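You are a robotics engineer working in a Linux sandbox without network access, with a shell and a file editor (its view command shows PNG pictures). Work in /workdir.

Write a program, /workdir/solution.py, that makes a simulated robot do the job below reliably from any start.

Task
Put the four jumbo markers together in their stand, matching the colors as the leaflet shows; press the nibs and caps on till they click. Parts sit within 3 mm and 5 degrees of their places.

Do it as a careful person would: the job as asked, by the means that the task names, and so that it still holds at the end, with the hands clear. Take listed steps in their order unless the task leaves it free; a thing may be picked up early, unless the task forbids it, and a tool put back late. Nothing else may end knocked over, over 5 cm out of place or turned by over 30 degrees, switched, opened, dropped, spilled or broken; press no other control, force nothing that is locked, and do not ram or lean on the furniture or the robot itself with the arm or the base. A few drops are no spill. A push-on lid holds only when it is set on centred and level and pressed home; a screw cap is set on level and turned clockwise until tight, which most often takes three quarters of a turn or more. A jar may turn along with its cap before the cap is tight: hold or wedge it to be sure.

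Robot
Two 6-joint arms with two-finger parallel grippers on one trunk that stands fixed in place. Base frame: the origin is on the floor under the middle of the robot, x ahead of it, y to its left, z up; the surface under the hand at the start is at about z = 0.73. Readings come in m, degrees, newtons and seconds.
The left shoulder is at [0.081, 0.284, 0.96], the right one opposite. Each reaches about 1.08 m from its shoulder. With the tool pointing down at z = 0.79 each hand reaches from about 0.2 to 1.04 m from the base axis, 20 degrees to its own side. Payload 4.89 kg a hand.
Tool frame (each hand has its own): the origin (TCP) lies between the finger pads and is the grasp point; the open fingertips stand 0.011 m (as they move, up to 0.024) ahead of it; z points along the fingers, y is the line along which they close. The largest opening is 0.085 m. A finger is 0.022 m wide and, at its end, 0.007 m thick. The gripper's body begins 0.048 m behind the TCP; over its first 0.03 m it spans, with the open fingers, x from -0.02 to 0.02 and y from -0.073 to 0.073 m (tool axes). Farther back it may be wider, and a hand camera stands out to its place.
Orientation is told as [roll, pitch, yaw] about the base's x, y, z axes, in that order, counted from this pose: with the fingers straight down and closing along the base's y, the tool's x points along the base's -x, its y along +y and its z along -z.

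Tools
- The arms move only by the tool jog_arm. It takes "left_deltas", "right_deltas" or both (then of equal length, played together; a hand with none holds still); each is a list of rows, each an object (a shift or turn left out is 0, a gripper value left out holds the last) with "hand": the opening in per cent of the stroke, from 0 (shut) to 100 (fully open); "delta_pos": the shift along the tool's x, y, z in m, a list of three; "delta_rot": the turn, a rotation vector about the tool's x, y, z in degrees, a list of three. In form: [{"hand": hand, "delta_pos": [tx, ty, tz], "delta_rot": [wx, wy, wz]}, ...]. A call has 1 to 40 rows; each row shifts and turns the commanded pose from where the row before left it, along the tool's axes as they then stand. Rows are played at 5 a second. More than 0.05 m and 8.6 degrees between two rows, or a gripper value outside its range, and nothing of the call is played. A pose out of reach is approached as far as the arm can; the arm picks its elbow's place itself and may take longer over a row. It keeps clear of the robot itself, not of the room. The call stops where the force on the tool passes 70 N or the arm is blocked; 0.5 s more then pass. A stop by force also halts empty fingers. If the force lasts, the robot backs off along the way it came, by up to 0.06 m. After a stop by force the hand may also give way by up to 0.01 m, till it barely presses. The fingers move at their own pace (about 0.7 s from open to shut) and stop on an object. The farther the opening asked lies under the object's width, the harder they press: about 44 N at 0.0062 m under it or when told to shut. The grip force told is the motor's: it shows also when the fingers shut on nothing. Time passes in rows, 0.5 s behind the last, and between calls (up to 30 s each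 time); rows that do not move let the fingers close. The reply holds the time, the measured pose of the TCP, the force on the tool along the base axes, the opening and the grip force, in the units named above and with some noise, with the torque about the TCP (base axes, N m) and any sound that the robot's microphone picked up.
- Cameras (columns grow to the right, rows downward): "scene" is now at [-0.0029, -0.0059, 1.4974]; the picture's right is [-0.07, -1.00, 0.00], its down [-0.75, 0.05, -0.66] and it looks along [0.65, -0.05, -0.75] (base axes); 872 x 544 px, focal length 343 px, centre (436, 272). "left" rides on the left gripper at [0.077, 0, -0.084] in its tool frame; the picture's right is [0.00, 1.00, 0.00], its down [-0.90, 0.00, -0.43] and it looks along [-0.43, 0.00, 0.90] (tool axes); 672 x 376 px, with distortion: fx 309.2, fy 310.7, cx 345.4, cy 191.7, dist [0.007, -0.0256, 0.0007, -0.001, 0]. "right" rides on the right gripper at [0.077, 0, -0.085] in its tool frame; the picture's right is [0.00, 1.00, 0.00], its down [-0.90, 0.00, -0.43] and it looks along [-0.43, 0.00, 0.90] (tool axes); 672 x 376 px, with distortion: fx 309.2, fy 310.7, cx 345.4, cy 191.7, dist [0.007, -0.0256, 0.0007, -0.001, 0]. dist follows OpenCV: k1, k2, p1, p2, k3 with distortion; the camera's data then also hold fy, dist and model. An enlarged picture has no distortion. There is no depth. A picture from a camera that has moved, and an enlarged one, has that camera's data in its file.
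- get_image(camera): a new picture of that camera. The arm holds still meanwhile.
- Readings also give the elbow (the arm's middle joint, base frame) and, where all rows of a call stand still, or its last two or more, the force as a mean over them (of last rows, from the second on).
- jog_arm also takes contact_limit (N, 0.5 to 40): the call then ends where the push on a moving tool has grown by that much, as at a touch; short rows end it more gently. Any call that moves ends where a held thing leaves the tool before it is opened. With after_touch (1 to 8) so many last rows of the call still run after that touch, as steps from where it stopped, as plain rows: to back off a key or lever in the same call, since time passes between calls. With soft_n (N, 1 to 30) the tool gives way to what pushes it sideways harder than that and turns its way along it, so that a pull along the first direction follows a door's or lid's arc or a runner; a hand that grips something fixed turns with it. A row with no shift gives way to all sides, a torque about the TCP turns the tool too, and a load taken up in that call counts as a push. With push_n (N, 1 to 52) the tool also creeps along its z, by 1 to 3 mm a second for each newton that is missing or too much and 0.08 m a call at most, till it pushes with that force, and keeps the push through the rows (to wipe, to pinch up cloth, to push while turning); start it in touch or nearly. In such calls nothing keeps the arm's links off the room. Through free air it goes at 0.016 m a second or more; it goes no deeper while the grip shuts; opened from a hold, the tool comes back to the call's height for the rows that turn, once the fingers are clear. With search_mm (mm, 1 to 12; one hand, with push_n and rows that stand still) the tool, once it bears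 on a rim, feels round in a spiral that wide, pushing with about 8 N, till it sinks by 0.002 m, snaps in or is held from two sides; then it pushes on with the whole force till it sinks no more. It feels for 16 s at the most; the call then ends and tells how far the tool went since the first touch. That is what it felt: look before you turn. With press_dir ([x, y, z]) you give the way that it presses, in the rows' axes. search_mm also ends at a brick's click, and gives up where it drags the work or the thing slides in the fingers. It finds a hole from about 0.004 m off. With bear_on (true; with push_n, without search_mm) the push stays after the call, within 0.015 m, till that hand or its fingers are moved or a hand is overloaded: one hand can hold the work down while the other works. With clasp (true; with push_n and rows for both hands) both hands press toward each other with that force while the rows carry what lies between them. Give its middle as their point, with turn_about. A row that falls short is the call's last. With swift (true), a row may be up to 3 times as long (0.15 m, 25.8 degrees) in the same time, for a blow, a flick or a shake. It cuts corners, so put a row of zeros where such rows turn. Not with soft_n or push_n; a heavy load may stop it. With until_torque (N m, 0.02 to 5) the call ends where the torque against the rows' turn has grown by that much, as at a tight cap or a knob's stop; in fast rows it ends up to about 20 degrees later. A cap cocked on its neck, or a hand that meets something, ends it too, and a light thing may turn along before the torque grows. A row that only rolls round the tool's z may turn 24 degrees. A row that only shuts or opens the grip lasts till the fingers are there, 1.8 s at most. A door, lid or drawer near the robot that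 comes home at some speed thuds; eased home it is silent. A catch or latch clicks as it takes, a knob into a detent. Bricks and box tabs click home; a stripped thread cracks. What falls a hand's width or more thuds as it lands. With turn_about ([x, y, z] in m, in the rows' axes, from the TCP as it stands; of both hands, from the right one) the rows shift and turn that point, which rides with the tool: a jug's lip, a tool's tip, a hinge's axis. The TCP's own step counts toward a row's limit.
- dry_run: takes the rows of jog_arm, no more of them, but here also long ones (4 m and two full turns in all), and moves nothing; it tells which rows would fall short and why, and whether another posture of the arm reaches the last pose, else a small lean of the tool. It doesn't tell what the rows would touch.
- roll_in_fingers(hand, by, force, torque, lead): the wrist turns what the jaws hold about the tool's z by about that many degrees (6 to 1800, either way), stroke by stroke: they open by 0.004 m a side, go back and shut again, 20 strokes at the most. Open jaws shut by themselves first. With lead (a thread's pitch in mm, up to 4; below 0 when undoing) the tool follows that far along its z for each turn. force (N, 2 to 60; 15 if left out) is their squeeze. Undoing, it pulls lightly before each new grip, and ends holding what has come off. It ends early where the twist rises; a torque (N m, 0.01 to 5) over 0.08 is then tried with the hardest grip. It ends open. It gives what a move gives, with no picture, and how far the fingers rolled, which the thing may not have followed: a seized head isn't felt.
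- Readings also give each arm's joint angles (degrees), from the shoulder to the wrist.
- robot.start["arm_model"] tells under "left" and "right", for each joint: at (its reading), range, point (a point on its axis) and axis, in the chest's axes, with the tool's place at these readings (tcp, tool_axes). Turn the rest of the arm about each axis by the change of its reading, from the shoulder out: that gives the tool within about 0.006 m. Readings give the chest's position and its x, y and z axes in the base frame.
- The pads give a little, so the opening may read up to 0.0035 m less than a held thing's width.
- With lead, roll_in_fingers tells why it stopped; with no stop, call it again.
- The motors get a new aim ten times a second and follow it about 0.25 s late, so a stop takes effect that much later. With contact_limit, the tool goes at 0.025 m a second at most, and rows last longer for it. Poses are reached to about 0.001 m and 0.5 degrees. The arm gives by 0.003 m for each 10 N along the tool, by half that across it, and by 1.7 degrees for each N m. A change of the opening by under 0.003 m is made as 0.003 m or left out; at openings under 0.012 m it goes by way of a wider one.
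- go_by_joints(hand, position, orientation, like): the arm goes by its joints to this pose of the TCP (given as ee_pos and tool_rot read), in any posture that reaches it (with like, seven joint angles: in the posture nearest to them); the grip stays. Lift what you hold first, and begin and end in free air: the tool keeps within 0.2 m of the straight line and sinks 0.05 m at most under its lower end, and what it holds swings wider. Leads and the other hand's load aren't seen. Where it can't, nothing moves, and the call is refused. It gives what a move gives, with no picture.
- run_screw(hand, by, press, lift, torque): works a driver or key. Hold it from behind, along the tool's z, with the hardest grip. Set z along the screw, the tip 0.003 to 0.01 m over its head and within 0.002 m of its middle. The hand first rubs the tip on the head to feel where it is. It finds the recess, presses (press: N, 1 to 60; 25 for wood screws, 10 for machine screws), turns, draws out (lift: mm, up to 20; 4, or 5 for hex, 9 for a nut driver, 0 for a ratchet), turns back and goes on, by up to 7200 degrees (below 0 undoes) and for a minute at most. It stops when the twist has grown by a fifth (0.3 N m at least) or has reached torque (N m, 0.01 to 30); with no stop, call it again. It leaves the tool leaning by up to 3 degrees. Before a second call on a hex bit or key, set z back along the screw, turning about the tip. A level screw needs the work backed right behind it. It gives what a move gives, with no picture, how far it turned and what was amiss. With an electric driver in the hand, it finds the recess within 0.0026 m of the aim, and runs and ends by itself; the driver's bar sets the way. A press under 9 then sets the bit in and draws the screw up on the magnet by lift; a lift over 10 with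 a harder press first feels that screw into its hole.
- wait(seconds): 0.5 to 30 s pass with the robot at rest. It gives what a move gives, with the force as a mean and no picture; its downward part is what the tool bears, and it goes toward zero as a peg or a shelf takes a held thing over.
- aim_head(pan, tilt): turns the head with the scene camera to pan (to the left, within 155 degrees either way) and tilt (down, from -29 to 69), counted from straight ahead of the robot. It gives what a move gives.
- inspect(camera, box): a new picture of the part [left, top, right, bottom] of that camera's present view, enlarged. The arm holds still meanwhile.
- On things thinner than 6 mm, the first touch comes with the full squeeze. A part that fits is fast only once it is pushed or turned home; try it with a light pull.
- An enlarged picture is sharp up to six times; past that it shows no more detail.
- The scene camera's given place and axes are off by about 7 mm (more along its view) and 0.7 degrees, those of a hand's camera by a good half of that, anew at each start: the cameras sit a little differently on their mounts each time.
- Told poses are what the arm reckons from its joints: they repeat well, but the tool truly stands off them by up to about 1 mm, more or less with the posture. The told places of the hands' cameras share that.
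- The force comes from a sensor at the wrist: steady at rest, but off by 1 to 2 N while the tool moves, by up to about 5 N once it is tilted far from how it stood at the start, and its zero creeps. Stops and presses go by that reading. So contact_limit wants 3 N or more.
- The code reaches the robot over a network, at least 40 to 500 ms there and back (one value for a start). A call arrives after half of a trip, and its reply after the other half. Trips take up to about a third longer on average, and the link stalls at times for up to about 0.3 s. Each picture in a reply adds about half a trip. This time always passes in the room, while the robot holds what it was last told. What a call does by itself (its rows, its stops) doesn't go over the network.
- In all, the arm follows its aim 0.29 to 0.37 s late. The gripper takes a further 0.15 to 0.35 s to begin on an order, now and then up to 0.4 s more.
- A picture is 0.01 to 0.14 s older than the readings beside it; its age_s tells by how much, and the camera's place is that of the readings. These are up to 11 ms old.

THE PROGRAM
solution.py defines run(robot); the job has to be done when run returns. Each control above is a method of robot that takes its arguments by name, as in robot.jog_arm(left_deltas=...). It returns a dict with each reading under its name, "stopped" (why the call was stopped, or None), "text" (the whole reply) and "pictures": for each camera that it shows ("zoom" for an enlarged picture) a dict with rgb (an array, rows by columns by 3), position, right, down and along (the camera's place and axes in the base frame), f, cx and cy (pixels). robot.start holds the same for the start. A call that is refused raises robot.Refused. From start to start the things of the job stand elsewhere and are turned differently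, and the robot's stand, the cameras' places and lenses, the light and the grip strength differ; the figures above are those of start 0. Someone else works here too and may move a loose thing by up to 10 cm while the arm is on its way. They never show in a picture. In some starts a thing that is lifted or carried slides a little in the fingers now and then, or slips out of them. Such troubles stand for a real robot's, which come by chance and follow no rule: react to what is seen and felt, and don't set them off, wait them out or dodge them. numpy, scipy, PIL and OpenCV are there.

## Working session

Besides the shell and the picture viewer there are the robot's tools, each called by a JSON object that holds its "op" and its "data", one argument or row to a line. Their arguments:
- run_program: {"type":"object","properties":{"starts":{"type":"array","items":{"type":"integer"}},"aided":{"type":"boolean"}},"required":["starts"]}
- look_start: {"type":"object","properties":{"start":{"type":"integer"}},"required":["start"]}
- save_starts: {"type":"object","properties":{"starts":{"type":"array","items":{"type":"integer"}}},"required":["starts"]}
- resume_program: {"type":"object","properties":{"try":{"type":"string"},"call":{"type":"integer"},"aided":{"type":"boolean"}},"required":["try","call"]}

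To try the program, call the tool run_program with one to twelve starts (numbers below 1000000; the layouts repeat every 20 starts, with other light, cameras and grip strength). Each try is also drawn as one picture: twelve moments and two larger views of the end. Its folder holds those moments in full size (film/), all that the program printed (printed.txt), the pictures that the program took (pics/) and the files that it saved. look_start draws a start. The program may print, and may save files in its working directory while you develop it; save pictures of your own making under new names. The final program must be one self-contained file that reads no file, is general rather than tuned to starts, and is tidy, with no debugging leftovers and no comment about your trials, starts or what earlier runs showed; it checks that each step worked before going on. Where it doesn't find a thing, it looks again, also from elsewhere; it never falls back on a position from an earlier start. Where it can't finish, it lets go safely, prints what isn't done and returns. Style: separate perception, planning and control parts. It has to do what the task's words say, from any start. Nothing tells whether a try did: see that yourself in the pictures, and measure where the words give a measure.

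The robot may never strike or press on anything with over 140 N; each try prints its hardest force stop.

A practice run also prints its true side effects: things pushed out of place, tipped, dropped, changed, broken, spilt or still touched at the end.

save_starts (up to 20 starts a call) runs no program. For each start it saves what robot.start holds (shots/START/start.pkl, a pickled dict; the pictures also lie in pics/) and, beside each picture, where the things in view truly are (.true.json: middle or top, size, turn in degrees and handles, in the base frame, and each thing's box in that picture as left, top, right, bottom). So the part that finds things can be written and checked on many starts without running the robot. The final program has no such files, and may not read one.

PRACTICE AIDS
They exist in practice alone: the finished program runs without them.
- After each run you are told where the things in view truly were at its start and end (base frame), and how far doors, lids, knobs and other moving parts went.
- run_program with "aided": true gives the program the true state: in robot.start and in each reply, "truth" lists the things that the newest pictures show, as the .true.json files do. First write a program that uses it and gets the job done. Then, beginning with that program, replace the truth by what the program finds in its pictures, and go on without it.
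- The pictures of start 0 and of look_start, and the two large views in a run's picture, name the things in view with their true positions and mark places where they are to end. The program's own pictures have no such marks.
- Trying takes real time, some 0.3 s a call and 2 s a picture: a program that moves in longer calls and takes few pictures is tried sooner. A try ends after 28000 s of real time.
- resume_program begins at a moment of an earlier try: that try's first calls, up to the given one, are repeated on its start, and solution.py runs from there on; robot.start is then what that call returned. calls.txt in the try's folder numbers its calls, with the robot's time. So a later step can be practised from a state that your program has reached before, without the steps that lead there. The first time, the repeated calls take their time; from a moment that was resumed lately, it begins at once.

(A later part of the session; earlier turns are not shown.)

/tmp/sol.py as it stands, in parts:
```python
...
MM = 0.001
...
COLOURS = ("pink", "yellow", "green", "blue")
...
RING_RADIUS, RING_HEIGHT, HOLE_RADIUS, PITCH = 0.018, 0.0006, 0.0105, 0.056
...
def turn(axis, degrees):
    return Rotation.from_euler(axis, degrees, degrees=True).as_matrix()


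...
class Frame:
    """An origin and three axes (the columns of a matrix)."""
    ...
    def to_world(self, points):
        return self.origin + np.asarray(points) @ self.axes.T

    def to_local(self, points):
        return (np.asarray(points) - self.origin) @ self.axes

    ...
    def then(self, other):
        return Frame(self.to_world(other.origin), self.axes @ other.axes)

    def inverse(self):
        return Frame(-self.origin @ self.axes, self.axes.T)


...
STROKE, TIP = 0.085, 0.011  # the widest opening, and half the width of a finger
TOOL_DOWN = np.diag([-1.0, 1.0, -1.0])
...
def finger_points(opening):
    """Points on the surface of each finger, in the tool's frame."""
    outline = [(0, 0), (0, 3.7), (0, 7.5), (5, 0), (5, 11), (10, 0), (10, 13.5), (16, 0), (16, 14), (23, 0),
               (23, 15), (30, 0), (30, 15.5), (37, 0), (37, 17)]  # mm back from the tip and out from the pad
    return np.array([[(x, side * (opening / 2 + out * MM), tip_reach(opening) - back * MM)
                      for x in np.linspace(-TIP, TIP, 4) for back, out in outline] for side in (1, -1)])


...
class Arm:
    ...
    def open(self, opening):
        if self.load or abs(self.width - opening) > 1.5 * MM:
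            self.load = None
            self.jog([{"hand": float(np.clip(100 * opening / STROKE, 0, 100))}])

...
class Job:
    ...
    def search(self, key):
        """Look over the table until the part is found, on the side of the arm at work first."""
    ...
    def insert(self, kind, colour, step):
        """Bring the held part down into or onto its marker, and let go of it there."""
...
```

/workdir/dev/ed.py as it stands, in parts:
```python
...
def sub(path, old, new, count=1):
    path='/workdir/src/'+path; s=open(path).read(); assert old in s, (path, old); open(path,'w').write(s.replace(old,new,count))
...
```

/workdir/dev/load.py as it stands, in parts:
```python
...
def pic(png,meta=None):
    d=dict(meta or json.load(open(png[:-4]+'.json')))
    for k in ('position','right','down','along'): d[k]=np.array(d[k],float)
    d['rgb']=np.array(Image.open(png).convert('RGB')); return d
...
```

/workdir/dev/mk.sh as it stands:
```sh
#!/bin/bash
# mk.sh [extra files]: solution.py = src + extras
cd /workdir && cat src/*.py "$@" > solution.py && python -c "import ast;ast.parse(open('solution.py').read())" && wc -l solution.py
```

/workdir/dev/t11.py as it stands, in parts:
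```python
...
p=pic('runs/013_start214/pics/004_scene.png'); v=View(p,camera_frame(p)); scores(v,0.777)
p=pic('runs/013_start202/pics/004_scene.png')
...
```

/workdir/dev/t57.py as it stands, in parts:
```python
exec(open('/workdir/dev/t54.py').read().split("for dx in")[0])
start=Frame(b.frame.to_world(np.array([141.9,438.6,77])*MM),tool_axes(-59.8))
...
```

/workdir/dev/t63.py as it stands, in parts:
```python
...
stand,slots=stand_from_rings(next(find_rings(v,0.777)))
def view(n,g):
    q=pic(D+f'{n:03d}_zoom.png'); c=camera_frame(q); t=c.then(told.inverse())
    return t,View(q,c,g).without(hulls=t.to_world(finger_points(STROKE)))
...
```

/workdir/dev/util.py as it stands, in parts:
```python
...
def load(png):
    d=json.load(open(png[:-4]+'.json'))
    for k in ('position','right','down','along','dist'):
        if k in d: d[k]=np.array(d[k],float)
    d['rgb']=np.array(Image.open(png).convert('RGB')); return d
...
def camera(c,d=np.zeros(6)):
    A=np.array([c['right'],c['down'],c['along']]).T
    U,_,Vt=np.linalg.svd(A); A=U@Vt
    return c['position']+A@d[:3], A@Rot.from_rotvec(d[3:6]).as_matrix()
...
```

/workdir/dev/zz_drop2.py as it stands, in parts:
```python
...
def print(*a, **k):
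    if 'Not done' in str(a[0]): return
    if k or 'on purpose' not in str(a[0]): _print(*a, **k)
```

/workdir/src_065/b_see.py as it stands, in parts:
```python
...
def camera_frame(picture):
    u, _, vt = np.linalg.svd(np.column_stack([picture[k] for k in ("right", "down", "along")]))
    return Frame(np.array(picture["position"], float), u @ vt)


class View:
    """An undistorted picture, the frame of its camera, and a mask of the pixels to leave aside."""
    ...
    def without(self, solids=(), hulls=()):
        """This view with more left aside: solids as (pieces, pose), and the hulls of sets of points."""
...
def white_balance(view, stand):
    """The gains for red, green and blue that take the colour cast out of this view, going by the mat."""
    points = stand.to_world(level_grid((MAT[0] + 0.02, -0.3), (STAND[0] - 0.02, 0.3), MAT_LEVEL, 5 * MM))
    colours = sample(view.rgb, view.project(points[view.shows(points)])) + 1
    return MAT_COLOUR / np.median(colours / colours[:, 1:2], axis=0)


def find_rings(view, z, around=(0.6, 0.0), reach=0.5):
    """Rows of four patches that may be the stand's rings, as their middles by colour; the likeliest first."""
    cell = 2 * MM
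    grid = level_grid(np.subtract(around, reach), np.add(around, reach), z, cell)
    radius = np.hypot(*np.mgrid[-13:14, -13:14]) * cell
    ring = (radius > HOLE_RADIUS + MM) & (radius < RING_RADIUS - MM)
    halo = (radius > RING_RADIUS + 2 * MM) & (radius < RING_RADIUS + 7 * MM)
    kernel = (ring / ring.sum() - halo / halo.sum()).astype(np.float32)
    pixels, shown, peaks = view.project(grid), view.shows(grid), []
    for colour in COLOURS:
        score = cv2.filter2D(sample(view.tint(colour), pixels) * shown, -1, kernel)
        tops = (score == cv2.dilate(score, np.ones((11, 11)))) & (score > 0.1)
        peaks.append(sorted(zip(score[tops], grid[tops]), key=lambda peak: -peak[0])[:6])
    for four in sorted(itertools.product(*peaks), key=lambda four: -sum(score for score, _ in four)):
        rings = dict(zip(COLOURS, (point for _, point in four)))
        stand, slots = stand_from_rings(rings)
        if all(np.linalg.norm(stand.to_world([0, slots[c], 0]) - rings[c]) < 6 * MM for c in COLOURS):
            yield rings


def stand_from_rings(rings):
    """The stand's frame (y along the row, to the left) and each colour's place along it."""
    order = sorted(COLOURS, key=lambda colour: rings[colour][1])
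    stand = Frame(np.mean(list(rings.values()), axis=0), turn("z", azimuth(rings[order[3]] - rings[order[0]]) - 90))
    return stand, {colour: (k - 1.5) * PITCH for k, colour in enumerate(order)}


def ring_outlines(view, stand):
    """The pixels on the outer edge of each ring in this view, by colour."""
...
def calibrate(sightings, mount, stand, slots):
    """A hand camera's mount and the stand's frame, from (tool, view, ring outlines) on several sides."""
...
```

```bash
cd /workdir && python - <<'E'
import sys; sys.path.insert(0,'/workdir/dev')
from ed import *
sub('b_see.py','''    for four in sorted(itertools.product(*peaks)''','''    stretch = 0.025 / (view.camera.origin[2] - z)  # the row looks longer or shorter if the camera's place is off
    for four in sorted(itertools.product(*peaks)''')
sub('b_see.py','''        if all(np.linalg.norm(stand.to_world([0, slots[c], 0]) - rings[c]) < 6 * MM for c in COLOURS):
''','''        size = np.ptp(stand.to_local(list(rings.values()))[:, 1]) / (3 * PITCH)
        size = np.clip(size, 1 - stretch, 1 + stretch)
        if all(np.linalg.norm(stand.to_world([0, size * slots[c], 0]) - rings[c]) < 6 * MM for c in COLOURS):
''')
E
cat > dev/t64.py <<'E'
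from load import *
import re,os
from multiprocessing import Pool
M=[]
for f in glob.glob('/workdir/runs/0[3-6]*/log.txt'):
    for l in open(f):
        m=re.search(r' cal \[.*?\] \[(.*?)\]',l)
        if m: M.append([float(x) for x in m[1].split()])
M=np.array(M); print('mounts',len(M),'mean',M.mean(0),'sd',M.std(0),'min',M.min(0),'max',M.max(0))
st=pickle.load(open('/workdir/shots/634/start.pkl','rb'))
tool0=Frame(np.array(st['left_ee_pos'],float),turn('xyz',st['left_tool_rot'])@TOOL_DOWN); told=tool0.inverse().then(camera_frame(st['pictures']['left']))
def one(d):
    D=d+'/pics/'; nums=sorted(int(f.split('_')[0]) for f in os.listdir(D) if f.endswith('zoom.png'))
    sp=pic(D+'004_scene.png'); v=View(sp,camera_frame(sp)); stand,slots=stand_from_rings(next(find_rings(v,0.777)))
    close=pic(D+f'{nums[0]:03d}_zoom.png'); ok=len(ring_outlines(View(close,camera_frame(close)),stand))
    qs=[pic(D+f'{n:03d}_zoom.png') for n in nums[1:6]]; tools=[camera_frame(q).then(told.inverse()) for q in qs]
    def cal(mount):
        vs=lambda k,g:View(qs[k],tools[k].then(mount),g).without(hulls=tools[k].to_world(finger_points(STROKE)))
        g=white_balance(vs(0,1.0),stand); s=[]
        for k in range(1,5):
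            w=vs(k,g); o=ring_outlines(w,stand)
            if len(o)>2: s.append((tools[k],w,o))
        return (len(s),*calibrate(s,mount,stand,slots)) if len(s)>=4 else (len(s),None,None,None)
    n,m0,s0,e=cal(told); out=f'{d[-8:]} close {ok} n{n}'
    if m0 is None: return out+' FAIL'
    rng=np.random.default_rng(nums[3]); out+=f' off {told.inverse().then(m0).origin*1000}'
    for along in (-22,-15,15,22):
        err=Frame(np.array([*rng.normal(0,4,2),along])*MM,Rotation.from_rotvec(rng.normal(0,.5,3),degrees=True).as_matrix())
        n,m,s,e=cal(m0.then(err)); out+=f' | {along}: n{n}'+('' if m is None else ' %.2f %.2f'%(np.linalg.norm(m.origin-m0.origin)*1000,np.linalg.norm(s.origin-s0.origin)*1000))
    return out
with Pool(4) as p: print('\n'.join(p.map(one,sorted(glob.glob('/workdir/runs/065_*')+glob.glob('/workdir/runs/060_start60[0-5]')))))
E
cd dev && python t63.py | tail -4 | cut -c1-150 && OMP_NUM_THREADS=1 python t64.py
```

```text
23 {'pink': [670.0, -10.0, 777.0], 'yellow': [668.0, -70.0, 777.0], 'green': [668.0, -130.0, 777.0], 'blue': [668.0, -190.0, 777.0]} {'pink': np.float
  cal 0.0426718326570964 [665.1 -96.  776.8] [-1.4  2.6 10.2]
27 {'pink': [672.0, -8.0, 777.0], 'yellow': [672.0, -66.0, 777.0], 'green': [670.0, -126.0, 777.0], 'blue': [670.0, -184.0, 777.0]} {'pink': np.float6
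  cal 0.04489308541838488 [665.1 -96.  776.8] [-1.4  2.7 10.2]
mounts 118 mean [ 77.5   0.4 -84.5] sd [3.3 2.5 4.6] min [ 70.2  -5.6 -94.1] max [ 86.8   6.7 -73.9]multiprocessing.pool.RemoteTraceback: 
"""
Traceback (most recent call last):
  File "/workdir/dev/t64.py", line 14, in one
    sp=pic(D+'004_scene.png'); v=View(sp,camera_frame(sp)); stand,slots=stand_from_rings(next(find_rings(v,0.777)))
  File "/workdir/dev/load.py", line 8, in pic
    d=dict(meta or json.load(open(png[:-4]+'.json')))
                             ~~~~^^^^^^^^^^^^^^^^^^
FileNotFoundError: [Errno 2] No such file or directory: '/workdir/runs/060_start600/pics/004_scene.json'
"""

The above exception was the direct cause of the following exception:

Traceback (most recent call last):
  File "/workdir/dev/t64.py", line 31, in <module>
    with Pool(4) as p: print('\n'.join(p.map(one,sorted(glob.glob('/workdir/runs/065_*')+glob.glob('/workdir/runs/060_start60[0-5]')))))
                                       ~~~~~^^^^^^^^^^^^^^^^^^^^^^^^^^^^^^^^^^^^^^^^^^^^^^^^^^^^^^^^^^^^^^^^^^^^^^^^^^^^^^^^^^^^^^^^^^
FileNotFoundError: [Errno 2] No such file or directory: '/workdir/runs/060_start600/pics/004_scene.json'
```

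View /workdir/runs/065_start639/film.png

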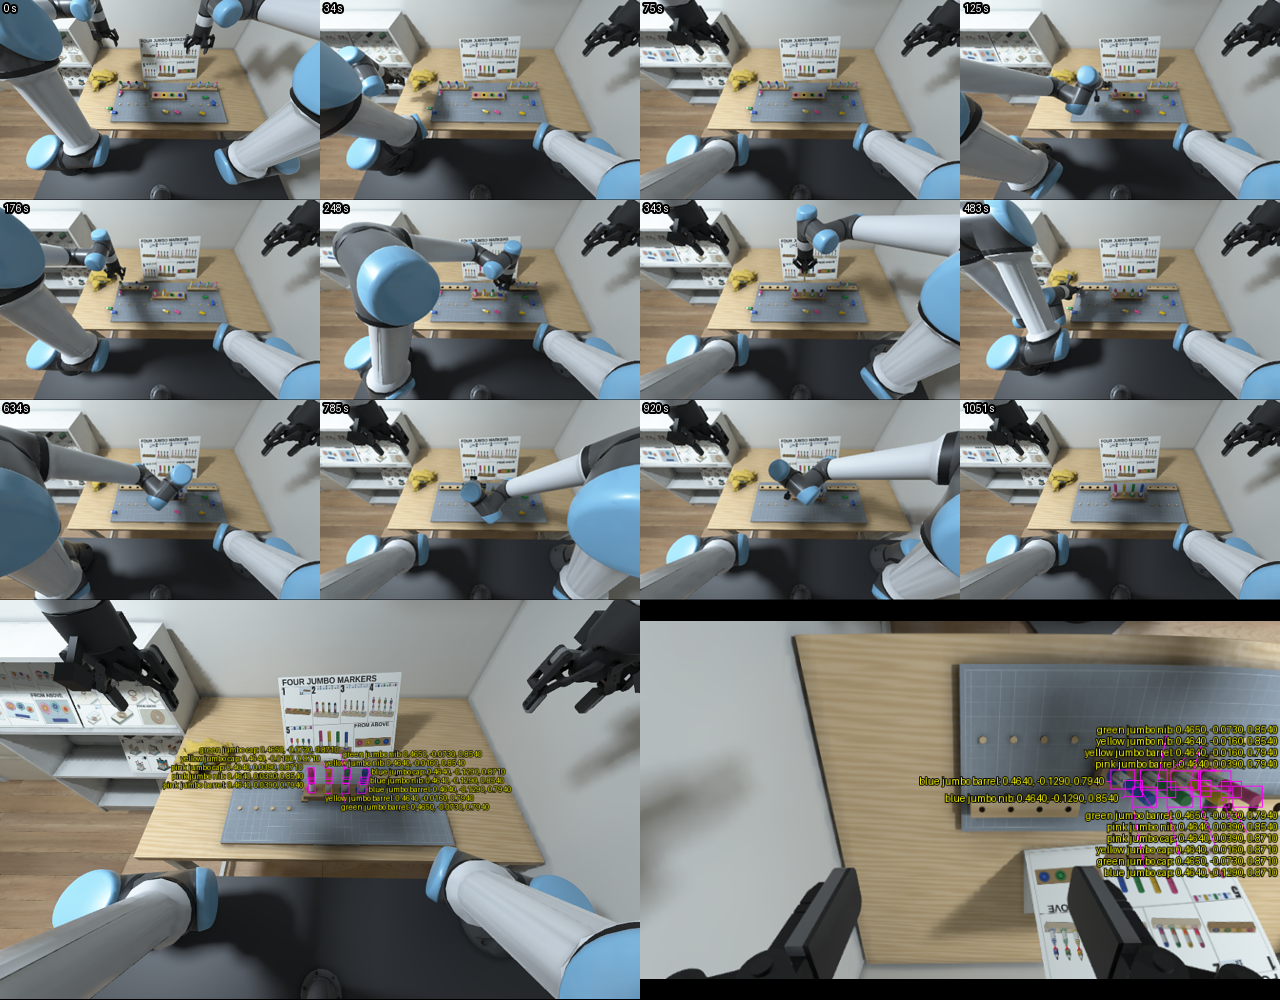

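```bash
cd /workdir && grep -v "jog_arm$\|inspect$\|dry_run$\|wait$" runs/065_start639/calls.txt; python - <<'E'
calls=[l.split() for l in open('/workdir/runs/065_start639/calls.txt')]
t=0;s=''
for c in calls:
    dt=float(c[1])-t; t=float(c[1])
    if c[3]=='jog_arm': s+=f' {dt:.1f}'
    elif c[3]=='wait': s+=' w'
    elif c[3]=='inspect': s+=f' [i{c[0]}]'
    elif c[3]=='dry_run': s+=' d'
print(s)
E
```

```text
3 5.6 s get_image
 2.9 2.6 [i4] d 1.5 d 3.3 [i9] [i10] d 3.4 [i13] d 3.3 [i16] d 3.3 [i19] d 3.4 [i22] d 2.2 [i25] d 2.5 [i28] d 2.6 [i31] d 1.7 [i34] d 2.8 [i37] d 2.2 d 3.4 [i42] [i43] d 3.3 [i46] d 3.4 [i49] d 3.3 [i52] d 2.7 [i55] d 2.2 d 1.8 2.9 [i61] 1.4 1.4 1.3 3.1 1.4 1.9 d 3.6 [i70] 1.9 [i72] 1.7 1.3 1.3 w w w 1.9 3.2 1.4 1.3 1.3 1.4 1.3 1.3 1.8 d 2.1 1.5 [i91] d 1.9 [i94] d 1.7 2.2 [i98] 1.4 1.4 1.3 3.1 1.5 1.8 d 1.9 [i107] 2.0 [i109] 1.7 1.3 1.3 w w w 1.9 3.4 1.3 1.4 1.3 1.4 1.3 1.7 d 1.9 1.7 [i127] d 2.0 [i130] d 1.6 2.3 [i134] 1.5 1.3 1.3 3.3 1.4 1.9 d 4.4 [i143] 1.8 [i145] 1.6 1.4 1.3 w w w 2.0 1.3 3.5 1.3 1.3 1.4 1.3 1.3 1.2 1.7 d 2.1 1.6 [i165] d 1.9 [i168] d 1.7 2.1 [i172] 1.4 1.3 1.4 3.1 1.5 2.0 d 2.5 [i181] 1.7 [i183] 1.7 1.3 1.4 w w w 2.1 3.6 1.4 1.3 1.3 1.4 1.3 1.3 1.8 d 2.2 1.9 [i202] d 2.1 [i205] d 3.3 d 1.9 2.9 [i211] 1.4 1.3 1.4 3.3 1.6 1.7 d 4.2 [i220] 1.9 [i222] 1.7 1.3 1.3 w w w 1.9 7.6 1.3 1.7 d 2.2 1.7 [i236] d 2.0 [i239] d 1.6 2.7 [i243] 1.5 1.3 1.3 3.4 1.3 1.9 d 2.1 [i252] 1.6 [i254] 1.7 1.4 1.3 w w w 2.0 7.5 1.3 1.8 d 2.2 1.7 [i268] d 2.0 [i271] d 1.9 2.9 [i275] 1.4 1.4 1.3 3.2 1.3 1.8 d 3.4 [i284] 1.8 [i286] 1.6 1.4 1.4 w w w 1.9 7.6 1.3 1.7 d 1.9 1.9 [i300] d 2.0 [i303] d 1.7 2.5 [i307] 1.4 1.3 1.4 3.1 1.3 1.8 d 1.9 [i316] 1.7 [i318] 1.7 1.3 1.4 w w w 1.9 7.6 1.3 1.8 d 2.1 1.7 [i332] d 1.9 [i335] d 3.3 d 2.9 [i340] d 4.6 [i343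] d 1.7 3.5 [i347] 1.5 1.3 1.3 3.4 1.5 1.9 d 6.3 [i356] 1.9 [i358] 1.5 1.3 1.4 w w w 3.2 1.4 1.3 1.4 1.3 1.3 1.4 1.4 1.3 1.4 1.3 1.1 2.0 d 2.1 1.8 [i381] d 2.7 [i384] d 3.3 [i387] d 5.4 [i390] d 1.7 3.4 [i394] 1.4 3.4 1.3 2.0 d 4.1 [i401] 1.9 [i403] 1.5 1.3 1.3 w w w 3.1 1.3 1.3 1.3 1.4 1.3 1.4 1.3 1.3 1.4 1.3 1.3 2.0 d 2.4 1.8 [i426] d 3.0 [i429] d 3.1 [i432] d 6.4 [i435] d 1.5 3.6 [i439] 1.4 1.3 3.4 1.3 1.9 d 5.5 [i447] 1.8 [i449] 1.5 1.4 1.3 w w w 3.1 1.5 1.4 1.3 1.3 1.4 1.3 1.3 1.3 1.4 1.3 1.3 2.0 d 2.1 1.5 [i472] d 2.8 [i475] d 3.9 [i478] d 6.9 [i481] d 1.6 3.4 [i485] 1.4 1.4 1.3 3.3 1.6 1.9 d 5.5 [i494] 1.7 [i496] 1.4 1.3 1.4 w w w 3.1 1.3 1.4 1.3 1.3 1.4 1.3 1.3 1.3 1.4 1.3 1.4 1.9 d 2.2 1.5 [i519] d 3.0 [i522] d 3.5 d 3.2 [i527] d 4.7 [i530] d 1.7 6.5 [i534] 1.4 1.3 1.4 3.3 1.5 2.0 d 4.2 [i543] 1.8 [i545] 1.6 1.3 1.3 w w w 3.7 1.3 1.4 1.3 1.3 1.4 1.3 1.3 1.3 1.4 1.3 1.3 1.8 d 2.1 1.7 [i568] d 2.8 [i571] d 3.4 [i574] d 4.1 [i577] d 1.5 2.8 [i581] 1.4 3.3 1.6 1.7 d 4.1 1.4 1.3 1.4 4.7 1.4 1.3 1.4 1.3 1.3 1.7 d 4.1 1.7 [i601] d 2.2 [i604] d 1.5 5.2 [i608] 1.4 1.3 1.3 3.2 1.3 2.0 d 3.7 [i617] 1.8 [i619] 1.4 1.4 1.3 w w w 3.7 1.3 1.4 1.3 1.3 1.4 1.3 1.3 1.4 1.7 d 2.1 1.7 [i639] d 3.0 [i642] d 5.0 [i645] d 4.2 [i648] d 1.5 3.5 [i652] 1.4 1.3 1.4 3.3 1.3 2.0 d 5.7 [i661] 1.6 [i663] 1.5 1.3 1.3 w w w 3.7 1.3 1.4 1.3 1.4 1.3 1.1 1.7 d 2.1 1.9 [i681] d 2.8 [i684] d 2.5 [i687] d 4.5 [i690] d 1.8 4.9 [i694] 1.4 1.4 1.3 3.4 1.6 2.0 d 3.7 [i703] 1.7 [i705] 1.5 1.6 1.4 w w w 3.9 1.3 1.3 1.4 1.3 1.3 1.3 1.4 1.3 1.3 1.8 d 2.1 1.8 [i726] d 2.7 [i729] d 3.1
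```

```bash
cd /workdir && sed -i "s#sp=pic(D+'004_scene.png')#sp=pic(sorted(glob.glob(D+'*_scene.png'))[-1])#" dev/t64.py && cd dev && OMP_NUM_THREADS=1 python t64.py
```

```text
mounts 118 mean [ 77.5   0.4 -84.5] sd [3.3 2.5 4.6] min [ 70.2  -5.6 -94.1] max [ 86.8   6.7 -73.9]
start600 close 4 n4 off [ 2.8  0.9 -1.9] | -22: n4 0.04 0.00 | -15: n4 0.06 0.01 | 15: n4 0.04 0.01 | 22: n4 0.06 0.01
start601 close 4 n4 off [ 2.  -4.   1.2] | -22: n4 0.01 0.00 | -15: n4 0.07 0.00 | 15: n4 0.06 0.01 | 22: n4 0.15 0.01
start602 close 4 n4 off [-4.4  0.2  6.4] | -22: n4 0.02 0.00 | -15: n4 0.06 0.00 | 15: n4 0.04 0.00 | 22: n4 0.12 0.01
start603 close 4 n4 off [ 2.  -0.7 -0.7] | -22: n4 0.08 0.01 | -15: n4 0.20 0.01 | 15: n4 0.10 0.00 | 22: n4 0.04 0.01
start604 close 4 n4 off [-4.   1.2 -2.2] | -22: n4 0.09 0.01 | -15: n4 0.02 0.00 | 15: n4 0.02 0.00 | 22: n4 0.09 0.00
start605 close 4 n4 off [ 5.   1.6 -2.7] | -22: n4 0.07 0.01 | -15: n4 0.14 0.01 | 15: n4 0.08 0.01 | 22: n4 0.08 0.01
start630 close 4 n4 off [-0.7  1.  -0.2] | -22: n4 0.03 0.00 | -15: n4 0.06 0.00 | 15: n4 0.03 0.00 | 22: n4 0.07 0.01
start631 close 4 n4 off [ 0.3 -3.4 12.2] | -22: n4 0.03 0.00 | -15: n4 0.07 0.01 | 15: n4 0.03 0.01 | 22: n4 0.02 0.00
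start632 close 4 n4 off [ 0.1  2.9 -6. ] | -22: n4 0.04 0.00 | -15: n4 0.09 0.00 | 15: n4 0.05 0.00 | 22: n4 0.07 0.01
start633 close 4 n4 off [ 2.3  4.3 -3.6] | -22: n4 0.09 0.00 | -15: n4 0.04 0.01 | 15: n4 0.03 0.00 | 22: n4 0.06 0.00
start634 close 4 n4 off [ 2.6 -3.1  9.8] | -22: n4 0.03 0.01 | -15: n4 0.01 0.01 | 15: n4 0.02 0.00 | 22: n4 0.03 0.00
start635 close 4 n4 off [ 2.3 -0.8 -9.1] | -22: n4 0.05 0.01 | -15: n4 0.07 0.01 | 15: n4 0.05 0.01 | 22: n4 0.01 0.00
start636 close 4 n4 off [-3.8 -0.5 -2.7] | -22: n4 0.06 0.00 | -15: n4 0.02 0.00 | 15: n4 0.05 0.00 | 22: n4 0.09 0.01
start637 close 4 n4 off [-1.5  1.5 10.9] | -22: n4 0.03 0.01 | -15: n4 0.07 0.01 | 15: n4 0.02 0.01 | 22: n4 0.06 0.01
start638 close 4 n4 off [ 1.8 -1.5  5.1] | -22: n4 0.12 0.01 | -15: n4 0.02 0.00 | 15: n4 0.04 0.00 | 22: n4 0.10 0.00
start639 close 4 n4 off [ -5.2  -2.4 -12.3] | -22: n4 0.02 0.00 | -15: n4 0.08 0.01 | 15: n4 0.02 0.00 | 22: n4 0.04 0.00
```

```bash
cd /workdir && python - <<'E'
import glob,re,collections,numpy as np
S=collections.defaultdict(list); stops=collections.Counter()
for f in sorted(glob.glob('runs/05*/log.txt')+glob.glob('runs/06*/log.txt')):
    part=ctx=''
    for l in open(f):
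        m=re.search(r'== (\w+) (\w+)',l)
        if m: part=m[2]; ctx='pick'
        if ' picked' in l: ctx='carry'
        if ' target ' in l: ctx='insert'
        if 'top press' in l: ctx='top'
        if 'roll_out' in l: ctx='nudge'
        m=re.search(r' F \[(.*?)\] w \S+ (\[.*?\]) (.*)',l)
        if m:
            F=np.linalg.norm([float(x) for x in m[1].split()]); S[part,ctx,'contac' in m[2]].append((round(F),f.split('/')[1],l[:6]))
            if m[3][:2] not in ('',' [','to'): stops[re.sub(r'[\d.]+','#',m[3][:60])]+=1
for k in sorted(S): v=sorted(S[k]); print(k,len(v),'median',v[len(v)//2][0],'top',v[-2:])
print(stops)
E
grep -l "70 N" runs/*/log.txt | tail; grep -h "70 N" runs/*/log.txt | tail -5 | cut -c1-260
```

```text
('barrel', 'carry', False) 5 median 2 top [(3, '054_start713', ' 304.2'), (6, '054_start713', ' 302.8')]
('barrel', 'carry', True) 1 median 1 top [(1, '054_start713', ' 300.0')]
('barrel', 'insert', False) 425 median 4 top [(11, '064_start614', ' 219.2'), (12, '053_start431', ' 130.0')]
('barrel', 'insert', True) 185 median 1 top [(4, '064_start733', ' 252.4'), (5, '059_start529', ' 265.9')]
('cap', 'carry', False) 80 median 3 top [(7, '064_start720', '1198.0'), (7, '064_start726', ' 997.4')]
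('cap', 'carry', True) 27 median 1 top [(3, '064_start733', '1056.0'), (4, '064_start720', '1004.6')]
('cap', 'insert', False) 782 median 9 top [(29, '064_start733', '1312.6'), (30, '064_start720', '1112.2')]
('cap', 'insert', True) 138 median 2 top [(4, '064_start726', '1274.9'), (4, '064_start726', '1276.2')]
('cap', 'pick', True) 6 median 1 top [(2, '054_start704', '1455.9'), (4, '064_start726', '1141.4')]
('cap', 'top', False) 44 median 13 top [(26, '064_start726', '1215.5'), (28, '064_start720', '1148.9')]
('cap', 'top', True) 5 median 3 top [(3, '064_start726', '1092.1'), (4, '064_start726', '1208.3')]
('core', 'carry', False) 1 median 0 top [(0, '054_start707', ' 320.3')]
('core', 'insert', False) 19 median 1 top [(2, '054_start710', ' 369.4'), (2, '054_start713', ' 570.0')]
('core', 'insert', True) 184 median 1 top [(2, '064_start726', ' 471.1'), (3, '064_start720', ' 383.0')]
('nib', 'carry', False) 58 median 3 top [(8, '053_start449', ' 620.0'), (8, '064_start733', ' 564.9')]
('nib', 'carry', True) 20 median 2 top [(5, '053_start449', ' 618.3'), (5, '064_start726', ' 530.0')]
('nib', 'insert', False) 842 median 9 top [(29, '064_start720', ' 603.6'), (29, '064_start726', ' 714.1')]
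('nib', 'insert', True) 177 median 2 top [(7, '054_start706', ' 792.2'), (8, '054_start706', ' 721.4')]
('nib', 'nudge', False) 35 median 1 top [(4, '064_start720', ' 682.8'), (4, '064_start733', ' 796.3')]
('nib', 'nudge', True) 10 median 3 top [(4, '064_start733', ' 779.4'), (4, '064_start733', ' 788.0')]
('nib', 'top', False) 40 median 12 top [(25, '064_start726', ' 755.1'), (29, '064_start614', ' 732.9')]
('nib', 'top', True) 4 median 2 top [(2, '064_start614', ' 723.0'), (2, '064_start726', ' 746.5')]
Counter({'stopped in row # (left hand): touch by as much []': 79, 'stopped in row # (left hand): touch by as muc []': 71, 'stopped in row # (right hand): touch by as muc []': 52, 'stopped in row # (right hand): touch by as mu []': 24, 'stopped in row # (right hand): the held thing left the tool;': 2, 'stopped in row # (right hand): the held thing left the tool': 1, 'stopped in row # (left hand): the held thing left the tool; ': 1, 'stopped in row # (left hand): the held thing left the tool;': 1})
```

```bash
cd /workdir && dev/mk.sh && python dev/lint.py; md5sum solution.py; wc -l solution.py; diff -r src src_065; ls -d src_0* | tail -3
```

```text
2003 solution.py
0 long
b9232c56803ea3370849afe8a67dcfde  solution.py
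2003 solution.py
diff -r src/b_see.py src_065/b_see.py
222d221
<     stretch = 0.025 / (view.camera.origin[2] - z)  # the row looks longer or shorter if the camera's place is off
226,228c225
<         size = np.ptp(stand.to_local(list(rings.values()))[:, 1]) / (3 * PITCH)
<         size = np.clip(size, 1 - stretch, 1 + stretch)
<         if all(np.linalg.norm(stand.to_world([0, size * slots[c], 0]) - rings[c]) < 6 * MM for c in COLOURS):
---
>         if all(np.linalg.norm(stand.to_world([0, slots[c], 0]) - rings[c]) < 6 * MM for c in COLOURS):
src_060
src_061
src_065
```

```bash
cd /workdir && cp -r src src_066 && ls -d */ | tr '\n' ' ' | cut -c1-600; echo; T=$(find . -maxdepth 2 -type d -name '065_start639'); echo $T; wc -l $T/calls.txt; head -c 1500 $T/calls.txt; cat $T/printed.txt; cat dev/z_debug.py
```

```text
dev/ pics/ runs/ shots/ src/ src_016/ src_018/ src_024/ src_044/ src_050/ src_053/ src_055/ src_060/ src_061/ src_065/ src_066/ start0/ 

./runs/065_start639
731 ./runs/065_start639/calls.txt
1 2.9 s jog_arm
2 5.5 s jog_arm
3 5.6 s get_image
4 6.1 s inspect
5 7.2 s dry_run
6 8.7 s jog_arm
7 8.9 s dry_run
8 12.2 s jog_arm
9 12.4 s inspect
10 12.5 s inspect
11 12.8 s dry_run
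12 16.2 s jog_arm
13 16.3 s inspect
14 16.6 s dry_run
15 19.9 s jog_arm
16 20.1 s inspect
17 20.4 s dry_run
18 23.7 s jog_arm
19 23.8 s inspect
20 24.2 s dry_run
21 27.6 s jog_arm
22 27.7 s inspect
23 28.2 s dry_run
24 30.4 s jog_arm
25 30.5 s inspect
26 31.2 s dry_run
27 33.7 s jog_arm
28 33.9 s inspect
29 34.5 s dry_run
30 37.1 s jog_arm
31 37.3 s inspect
32 37.9 s dry_run
33 39.6 s jog_arm
34 39.8 s inspect
35 40.3 s dry_run
36 43.1 s jog_arm
37 43.2 s inspect
38 48.1 s dry_run
39 50.3 s jog_arm
40 50.4 s dry_run
41 53.8 s jog_arm
42 53.9 s inspect
43 54.0 s inspect
44 54.4 s dry_run
45 57.7 s jog_arm
46 57.9 s inspect
47 58.2 s dry_run
48 61.6 s jog_arm
49 61.7 s inspect
50 62.0 s dry_run
51 65.3 s jog_arm
52 65.5 s inspect
53 65.9 s dry_run
54 68.6 s jog_arm
55 68.8 s inspect
56 72.6 s dry_run
57 74.8 s jog_arm
58 74.9 s dry_run
59 76.7 s jog_arm
60 79.6 s jog_arm
61 79.7 s inspect
62 81.1 s jog_arm
63 82.5 s jog_arm
64 83.8 s jog_arm
65 86.9 s jog_arm
66 88.3 s jog_arm
67 90.2 s jog_arm
68 90.3 s dry_run
69 93.9 s jog_arm
70 94.0 s inspect
71 95.9 s jog_arm
72 96.0 s inspect
73 97.7 s jog_arm
74 99.0 s jog_arm
75 100.3 s jog_arm
76 101.5 s wait
77 102.6 s wait
78 103.7 s wait
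79 105.6 s jog_arm
80 108.8 s jog_arm
81 110.2 s jog_arm
82 111.5 s jog_arm
83 112.8 s jog_arm
84 114.2 s jog_arm
8All four markers are put together.


# ---------------- dev wrapper (not part of the final program)
import time as _time, pickle as _pickle, traceback as _tb
np.set_printoptions(precision=1, suppress=True, linewidth=200)
_D = dict(job=None, n=0, calls=0, truth={}, views={}, depth=0, tag='')
def _log(*a):
    t = _D['job'].link.readings['t'] if _D['job'] else 0
    with open('log.txt', 'a') as f: print(f"{t:6.1f} #{_D['calls']:<4}", *a, file=f)
_NAMES = dict(barrel='jumbo barrel', core='ink core', nib='jumbo nib', cap='jumbo cap')
def _true(name, colour):
    return _D['truth'].get(f'{colour} {_NAMES[name]}')
def _err(name, colour, pose):
    t = _true(name, colour)
    return '' if t is None or t['call'] < _D['calls'] - 1 else f"err {(pose.at(KINDS[name].length / 2) - t['centre']) * 1000} tilt {t['tilt']}"
def _b(p): return _D['job'].board.frame.to_local(p) * 1000
def _ps(pose): return f"{_b(pose.foot)} az {azimuth(pose.axis):.0f} lean {angle_between(pose.axis, UP):.1f}"
def _wrap(owner, name, after=None, before=None):
    old = getattr(owner, name) if owner else globals()[name]
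    def new(*a, **k):
        if before: before(*a, **k)
        r = old(*a, **k)
        if after: after(r, *a, **k)
        return r
    setattr(owner, name, new) if owner else globals().__setitem__(name, new)
def _called(r, link, control, **k):
    _D['calls'] += 1
    t = r.get('truth')
    if t is not None and r.get('pictures'):
        for x in (t['things'] if isinstance(t, dict) else t): _D['truth'][x['name']] = dict(x, call=_D['calls'])
    extra = [l[:150] for l in r['text'].split('\n') if 'out of reach' in l or not l.startswith(('left', 'right', 'chest', 'head', 't:', 'truth'))]
    if control == 'dry_run':
        if 'short' in r['text']: _log('  dry', r['text'][:200])
    elif control == 'jog_arm':
        h = 'left' if 'left_deltas' in k else 'right'
        if _D['depth'] or r['stopped'] or extra:
            a = _D['job'].arms[h]
            _log('   ', h[0], _b(a.tool.origin) if _D['job'].board else '', tool_angles(a.tool.axes), 'F', a.force, 'w %.1f' % (a.width * 1000), [x[:6] for x in k if 'deltas' not in x], (r['stopped'] or '')[:70].replace('the force on the tool changed', 'touch'), [e for e in extra if not e.startswith('stopped')])
_wrap(Link, 'call', _called)
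def _looked(v, arm, target, width):
    v.n = _D['calls']; _D['views'][v.n] = dict(camera=(v.camera.origin, v.camera.axes), tool=(arm.tool.origin, arm.tool.axes), width=arm.width, hand=arm.hand)
_wrap(Arm, 'look', _looked)
def _draw(tag, views, models):
    for v in views:
        im = np.clip(v.rgb, 0, 255) / 255; im = (im ** 0.7 * 255).astype(np.uint8).copy()
        im[cv2.morphologyEx(v.hidden.astype(np.uint8), cv2.MORPH_GRADIENT, np.ones((2, 2))) > 0] = (255, 128, 0)
        for pieces, pose in models:
            p, n = colour_edges(v, pieces, pose)
            for u in v.project(p)[::2]: cv2.circle(im, tuple(np.round(u * 16).astype(int)), 10, (255, 255, 255), -1, cv2.LINE_AA, 4)
        cv2.putText(im, f'{v.n} {tag}', (5, 20), 0, 0.6, (255, 255, 0), 2)
        cv2.imwrite(f'o_{v.n:04d}_{tag.split()[0]}.jpg', im[..., ::-1], [1, 85])
def _deep(d):
    def f(*a, **k): _D['depth'] += d
    return f
for _n in ('feed', 'ease'):
    _wrap(Arm, _n, _deep(-1), lambda arm, *a, _n=_n: (_log('  ' + _n, *[np.round(x, 4) for x in a]), _deep(1)()))
_wrap(Job, '__init__', lambda r, job, robot: _D.update(job=job))
_wrap(Job, 'find_board', lambda r, job: _log('board', job.board.frame.origin * 1000, job.board.yaw))
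_wrap(None, 'calibrate', lambda r, s, *a: _log('cal', [len(o) for _, _, o in s], r[0].origin * 1000, r[1].origin * 1000, 'res %.2f' % (r[2] * 1000)))
def _noted(seen, job, view):
    _log(' seen', view.n, '; '.join(f"{c[0]}{n[:2]} {p.share:.2f}" for (n, c), p in seen.items()))
    for (n, c), p in seen.items():
        t = _true(n, c)
        if t and np.linalg.norm(p.pose.at(KINDS[n].length / 2) - t['centre']) > 0.005: _log('   !! wrong', n, c, _ps(p.pose), _err(n, c, p.pose))
    _draw('seen', [view], [(KINDS[n].pieces, p.pose) for (n, c), p in seen.items()])
_wrap(Job, 'note_parts', _noted)
def _oriented(p, views, parts, board):
    k = KINDS[p.name]
    hol = [(v.n, e, np.round(np.array(hollowness(v, p.colour, q), float), 2).item()) for v in views for e, q in (('foot', p.pose), ('head', p.pose.flipped(k.length))) if angle_between(v.camera.origin - q.foot, -q.axis) < 75] if p.name == 'cap' else ''
    _log(' orient', p.colour, p.name, _ps(p.pose), '%.2f' % p.share, _err(p.name, p.colour, p.pose), hol); _draw('orient', views, [(k.pieces, p.pose)])
    _D.setdefault('orient', []).append(([v.n for v in views], p.name, p.colour, p.pose.foot, p.pose.axis))
_wrap(None, 'orient', _oriented)
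def _refined(p, views, part, board, level=0):
    if len(views) == 1 and part.share:
        _log(' refine', views[0].n, _ps(p.pose), 'moved', (p.pose.at(KINDS[p.name].grip) - part.pose.at(KINDS[p.name].grip)) * 1000, '%.2f' % p.share, _err(p.name, p.colour, p.pose)); _draw('ready', views, [(KINDS[p.name].pieces, p.pose)])
_wrap(None, 'refine', _refined)
_wrap(Job, 'pick', lambda r, job, p, g: _log(' picked w %.1f g %.0f' % (job.arm.width * 1000, job.arm.reading('grasp_force'))), lambda job, p, g: _log(' pick', job.arm.hand, f'w {g.width*1000:.0f} play {g.play*1000:.0f} h {g.height*1000:.0f} yaw {g.yaw:.0f} tilt {g.tilt:.0f} roll {g.roll}'))
def _inhand(r, view, tool, colour, kind, held):
    name = [n for n in KINDS if KINDS[n] is kind][0]; w = r[0].moved_by(tool); o = held.moved_by(tool)
    _log(' held', view.n, 'foot change', (w.foot - o.foot) * 1000, 'axis', np.degrees(w.axis - o.axis), '%.2f' % r[1], _err(name, colour, w)); _draw('held', [view], [(kind.pieces, w)])
_wrap(None, 'pose_in_hand', _inhand)
def _marked(r, views, colour, step, exp):
    m = KINDS[STEPS[step]].mouth
    _log(' target', views[-1].n, _b(r[0].at(m)), 'change', (r[0].at(m) - exp.at(m)) * 1000, 'lean', np.degrees(r[0].axis[:2]), '%.2f' % r[1]); _draw('target', views, [(marker_pieces(step), r[0])])
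_wrap(None, 'marker_pose', _marked)
def _seated(r, views, colour, name, exp):
    k = KINDS[name]; t = _true(name, colour)
    _log(' seating', views[0].n, _b(r[0].foot), 'lean', np.degrees(r[0].axis[:2]), 'proud', None if r[1] is None else round(r[1] * 1000, 2), 'true', t and (round((t['centre'][2] - k.length / 2 - k.seat - 0.777) * 1000, 1), t['tilt']))
    _draw('seating', views, [(marker_pieces(STEPS.index(name) + 1), Pose(r[0].at(r[1] or 0), r[0].axis))])
_wrap(None, 'seating', _seated)
_wrap(Job, 'assemble', None, lambda job, n, c, a: (_D.update(depth=0), _log('==', c, n, a)))
_wrap(Job, 'lay_down', lambda r, job: _log(' laid down'))
_wrap(Job, 'press_home', None, lambda job, *a: _log(' top press'))
_wrap(Setback, '__init__', None, lambda s, *a: _log('noway' if isinstance(s, NoWay) else 'SETBACK', *a[:not isinstance(s, NoWay)]))
_wrap(Arm, 'touch_point', lambda r, arm, rest, level: _log(' rim', (r - arm.load.held.moved_by(arm.tool).foot) * 1000, 'foot', _b(arm.load.held.moved_by(arm.tool).foot)))
_run = run
def run(robot):
    t0 = _time.process_time()
    try: _run(robot)
    except Exception: _log('CRASH', _tb.format_exc()); print('CRASH', _tb.format_exc()[-300:])
    finally:
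        _log('end cpu %.0f' % (_time.process_time() - t0))
        j = _D['job']
        _pickle.dump(dict(views=_D['views'], orient=_D.get('orient'), board=j.board and (j.board.frame.origin, j.board.frame.axes, j.board.slots)), open('dbg.pkl', 'wb'))
_wrap(Job, 'make_room', None, lambda job, p: _log(' make_room', job.board.neighbours(p)))
_wrap(Job, 'nudge', lambda r, job, p: (_deep(-1)(), _log(' rolled', r)), lambda job, p: (_deep(1)(), _log(' roll_out', _ps(p.pose))))
_wrap(None, 'leaflet_foot', lambda r, *a: (_log('leaflet', None if r is None else _b(r)[:, :2].ravel()), _D.update(leaflet=r)))
_wrap(None, 'white_balance', lambda r, *a: _log('gains %.2f %.2f' % (r[0], r[2])))
def _carved(r, board, view):
    _log('carved', view.n, len(board.heap())); _D.setdefault('heap', []).append(view.n)
    im = np.clip(view.rgb, 0, 255).astype(np.uint8).copy()
    for u in view.project(board.heap()): cv2.circle(im, tuple(np.round(u).astype(int)), 1, (255, 0, 0), -1)
    cv2.imwrite(f'o_{view.n:04d}_heap.jpg', im[..., ::-1])
_wrap(Board, 'carve_heap', _carved)
```

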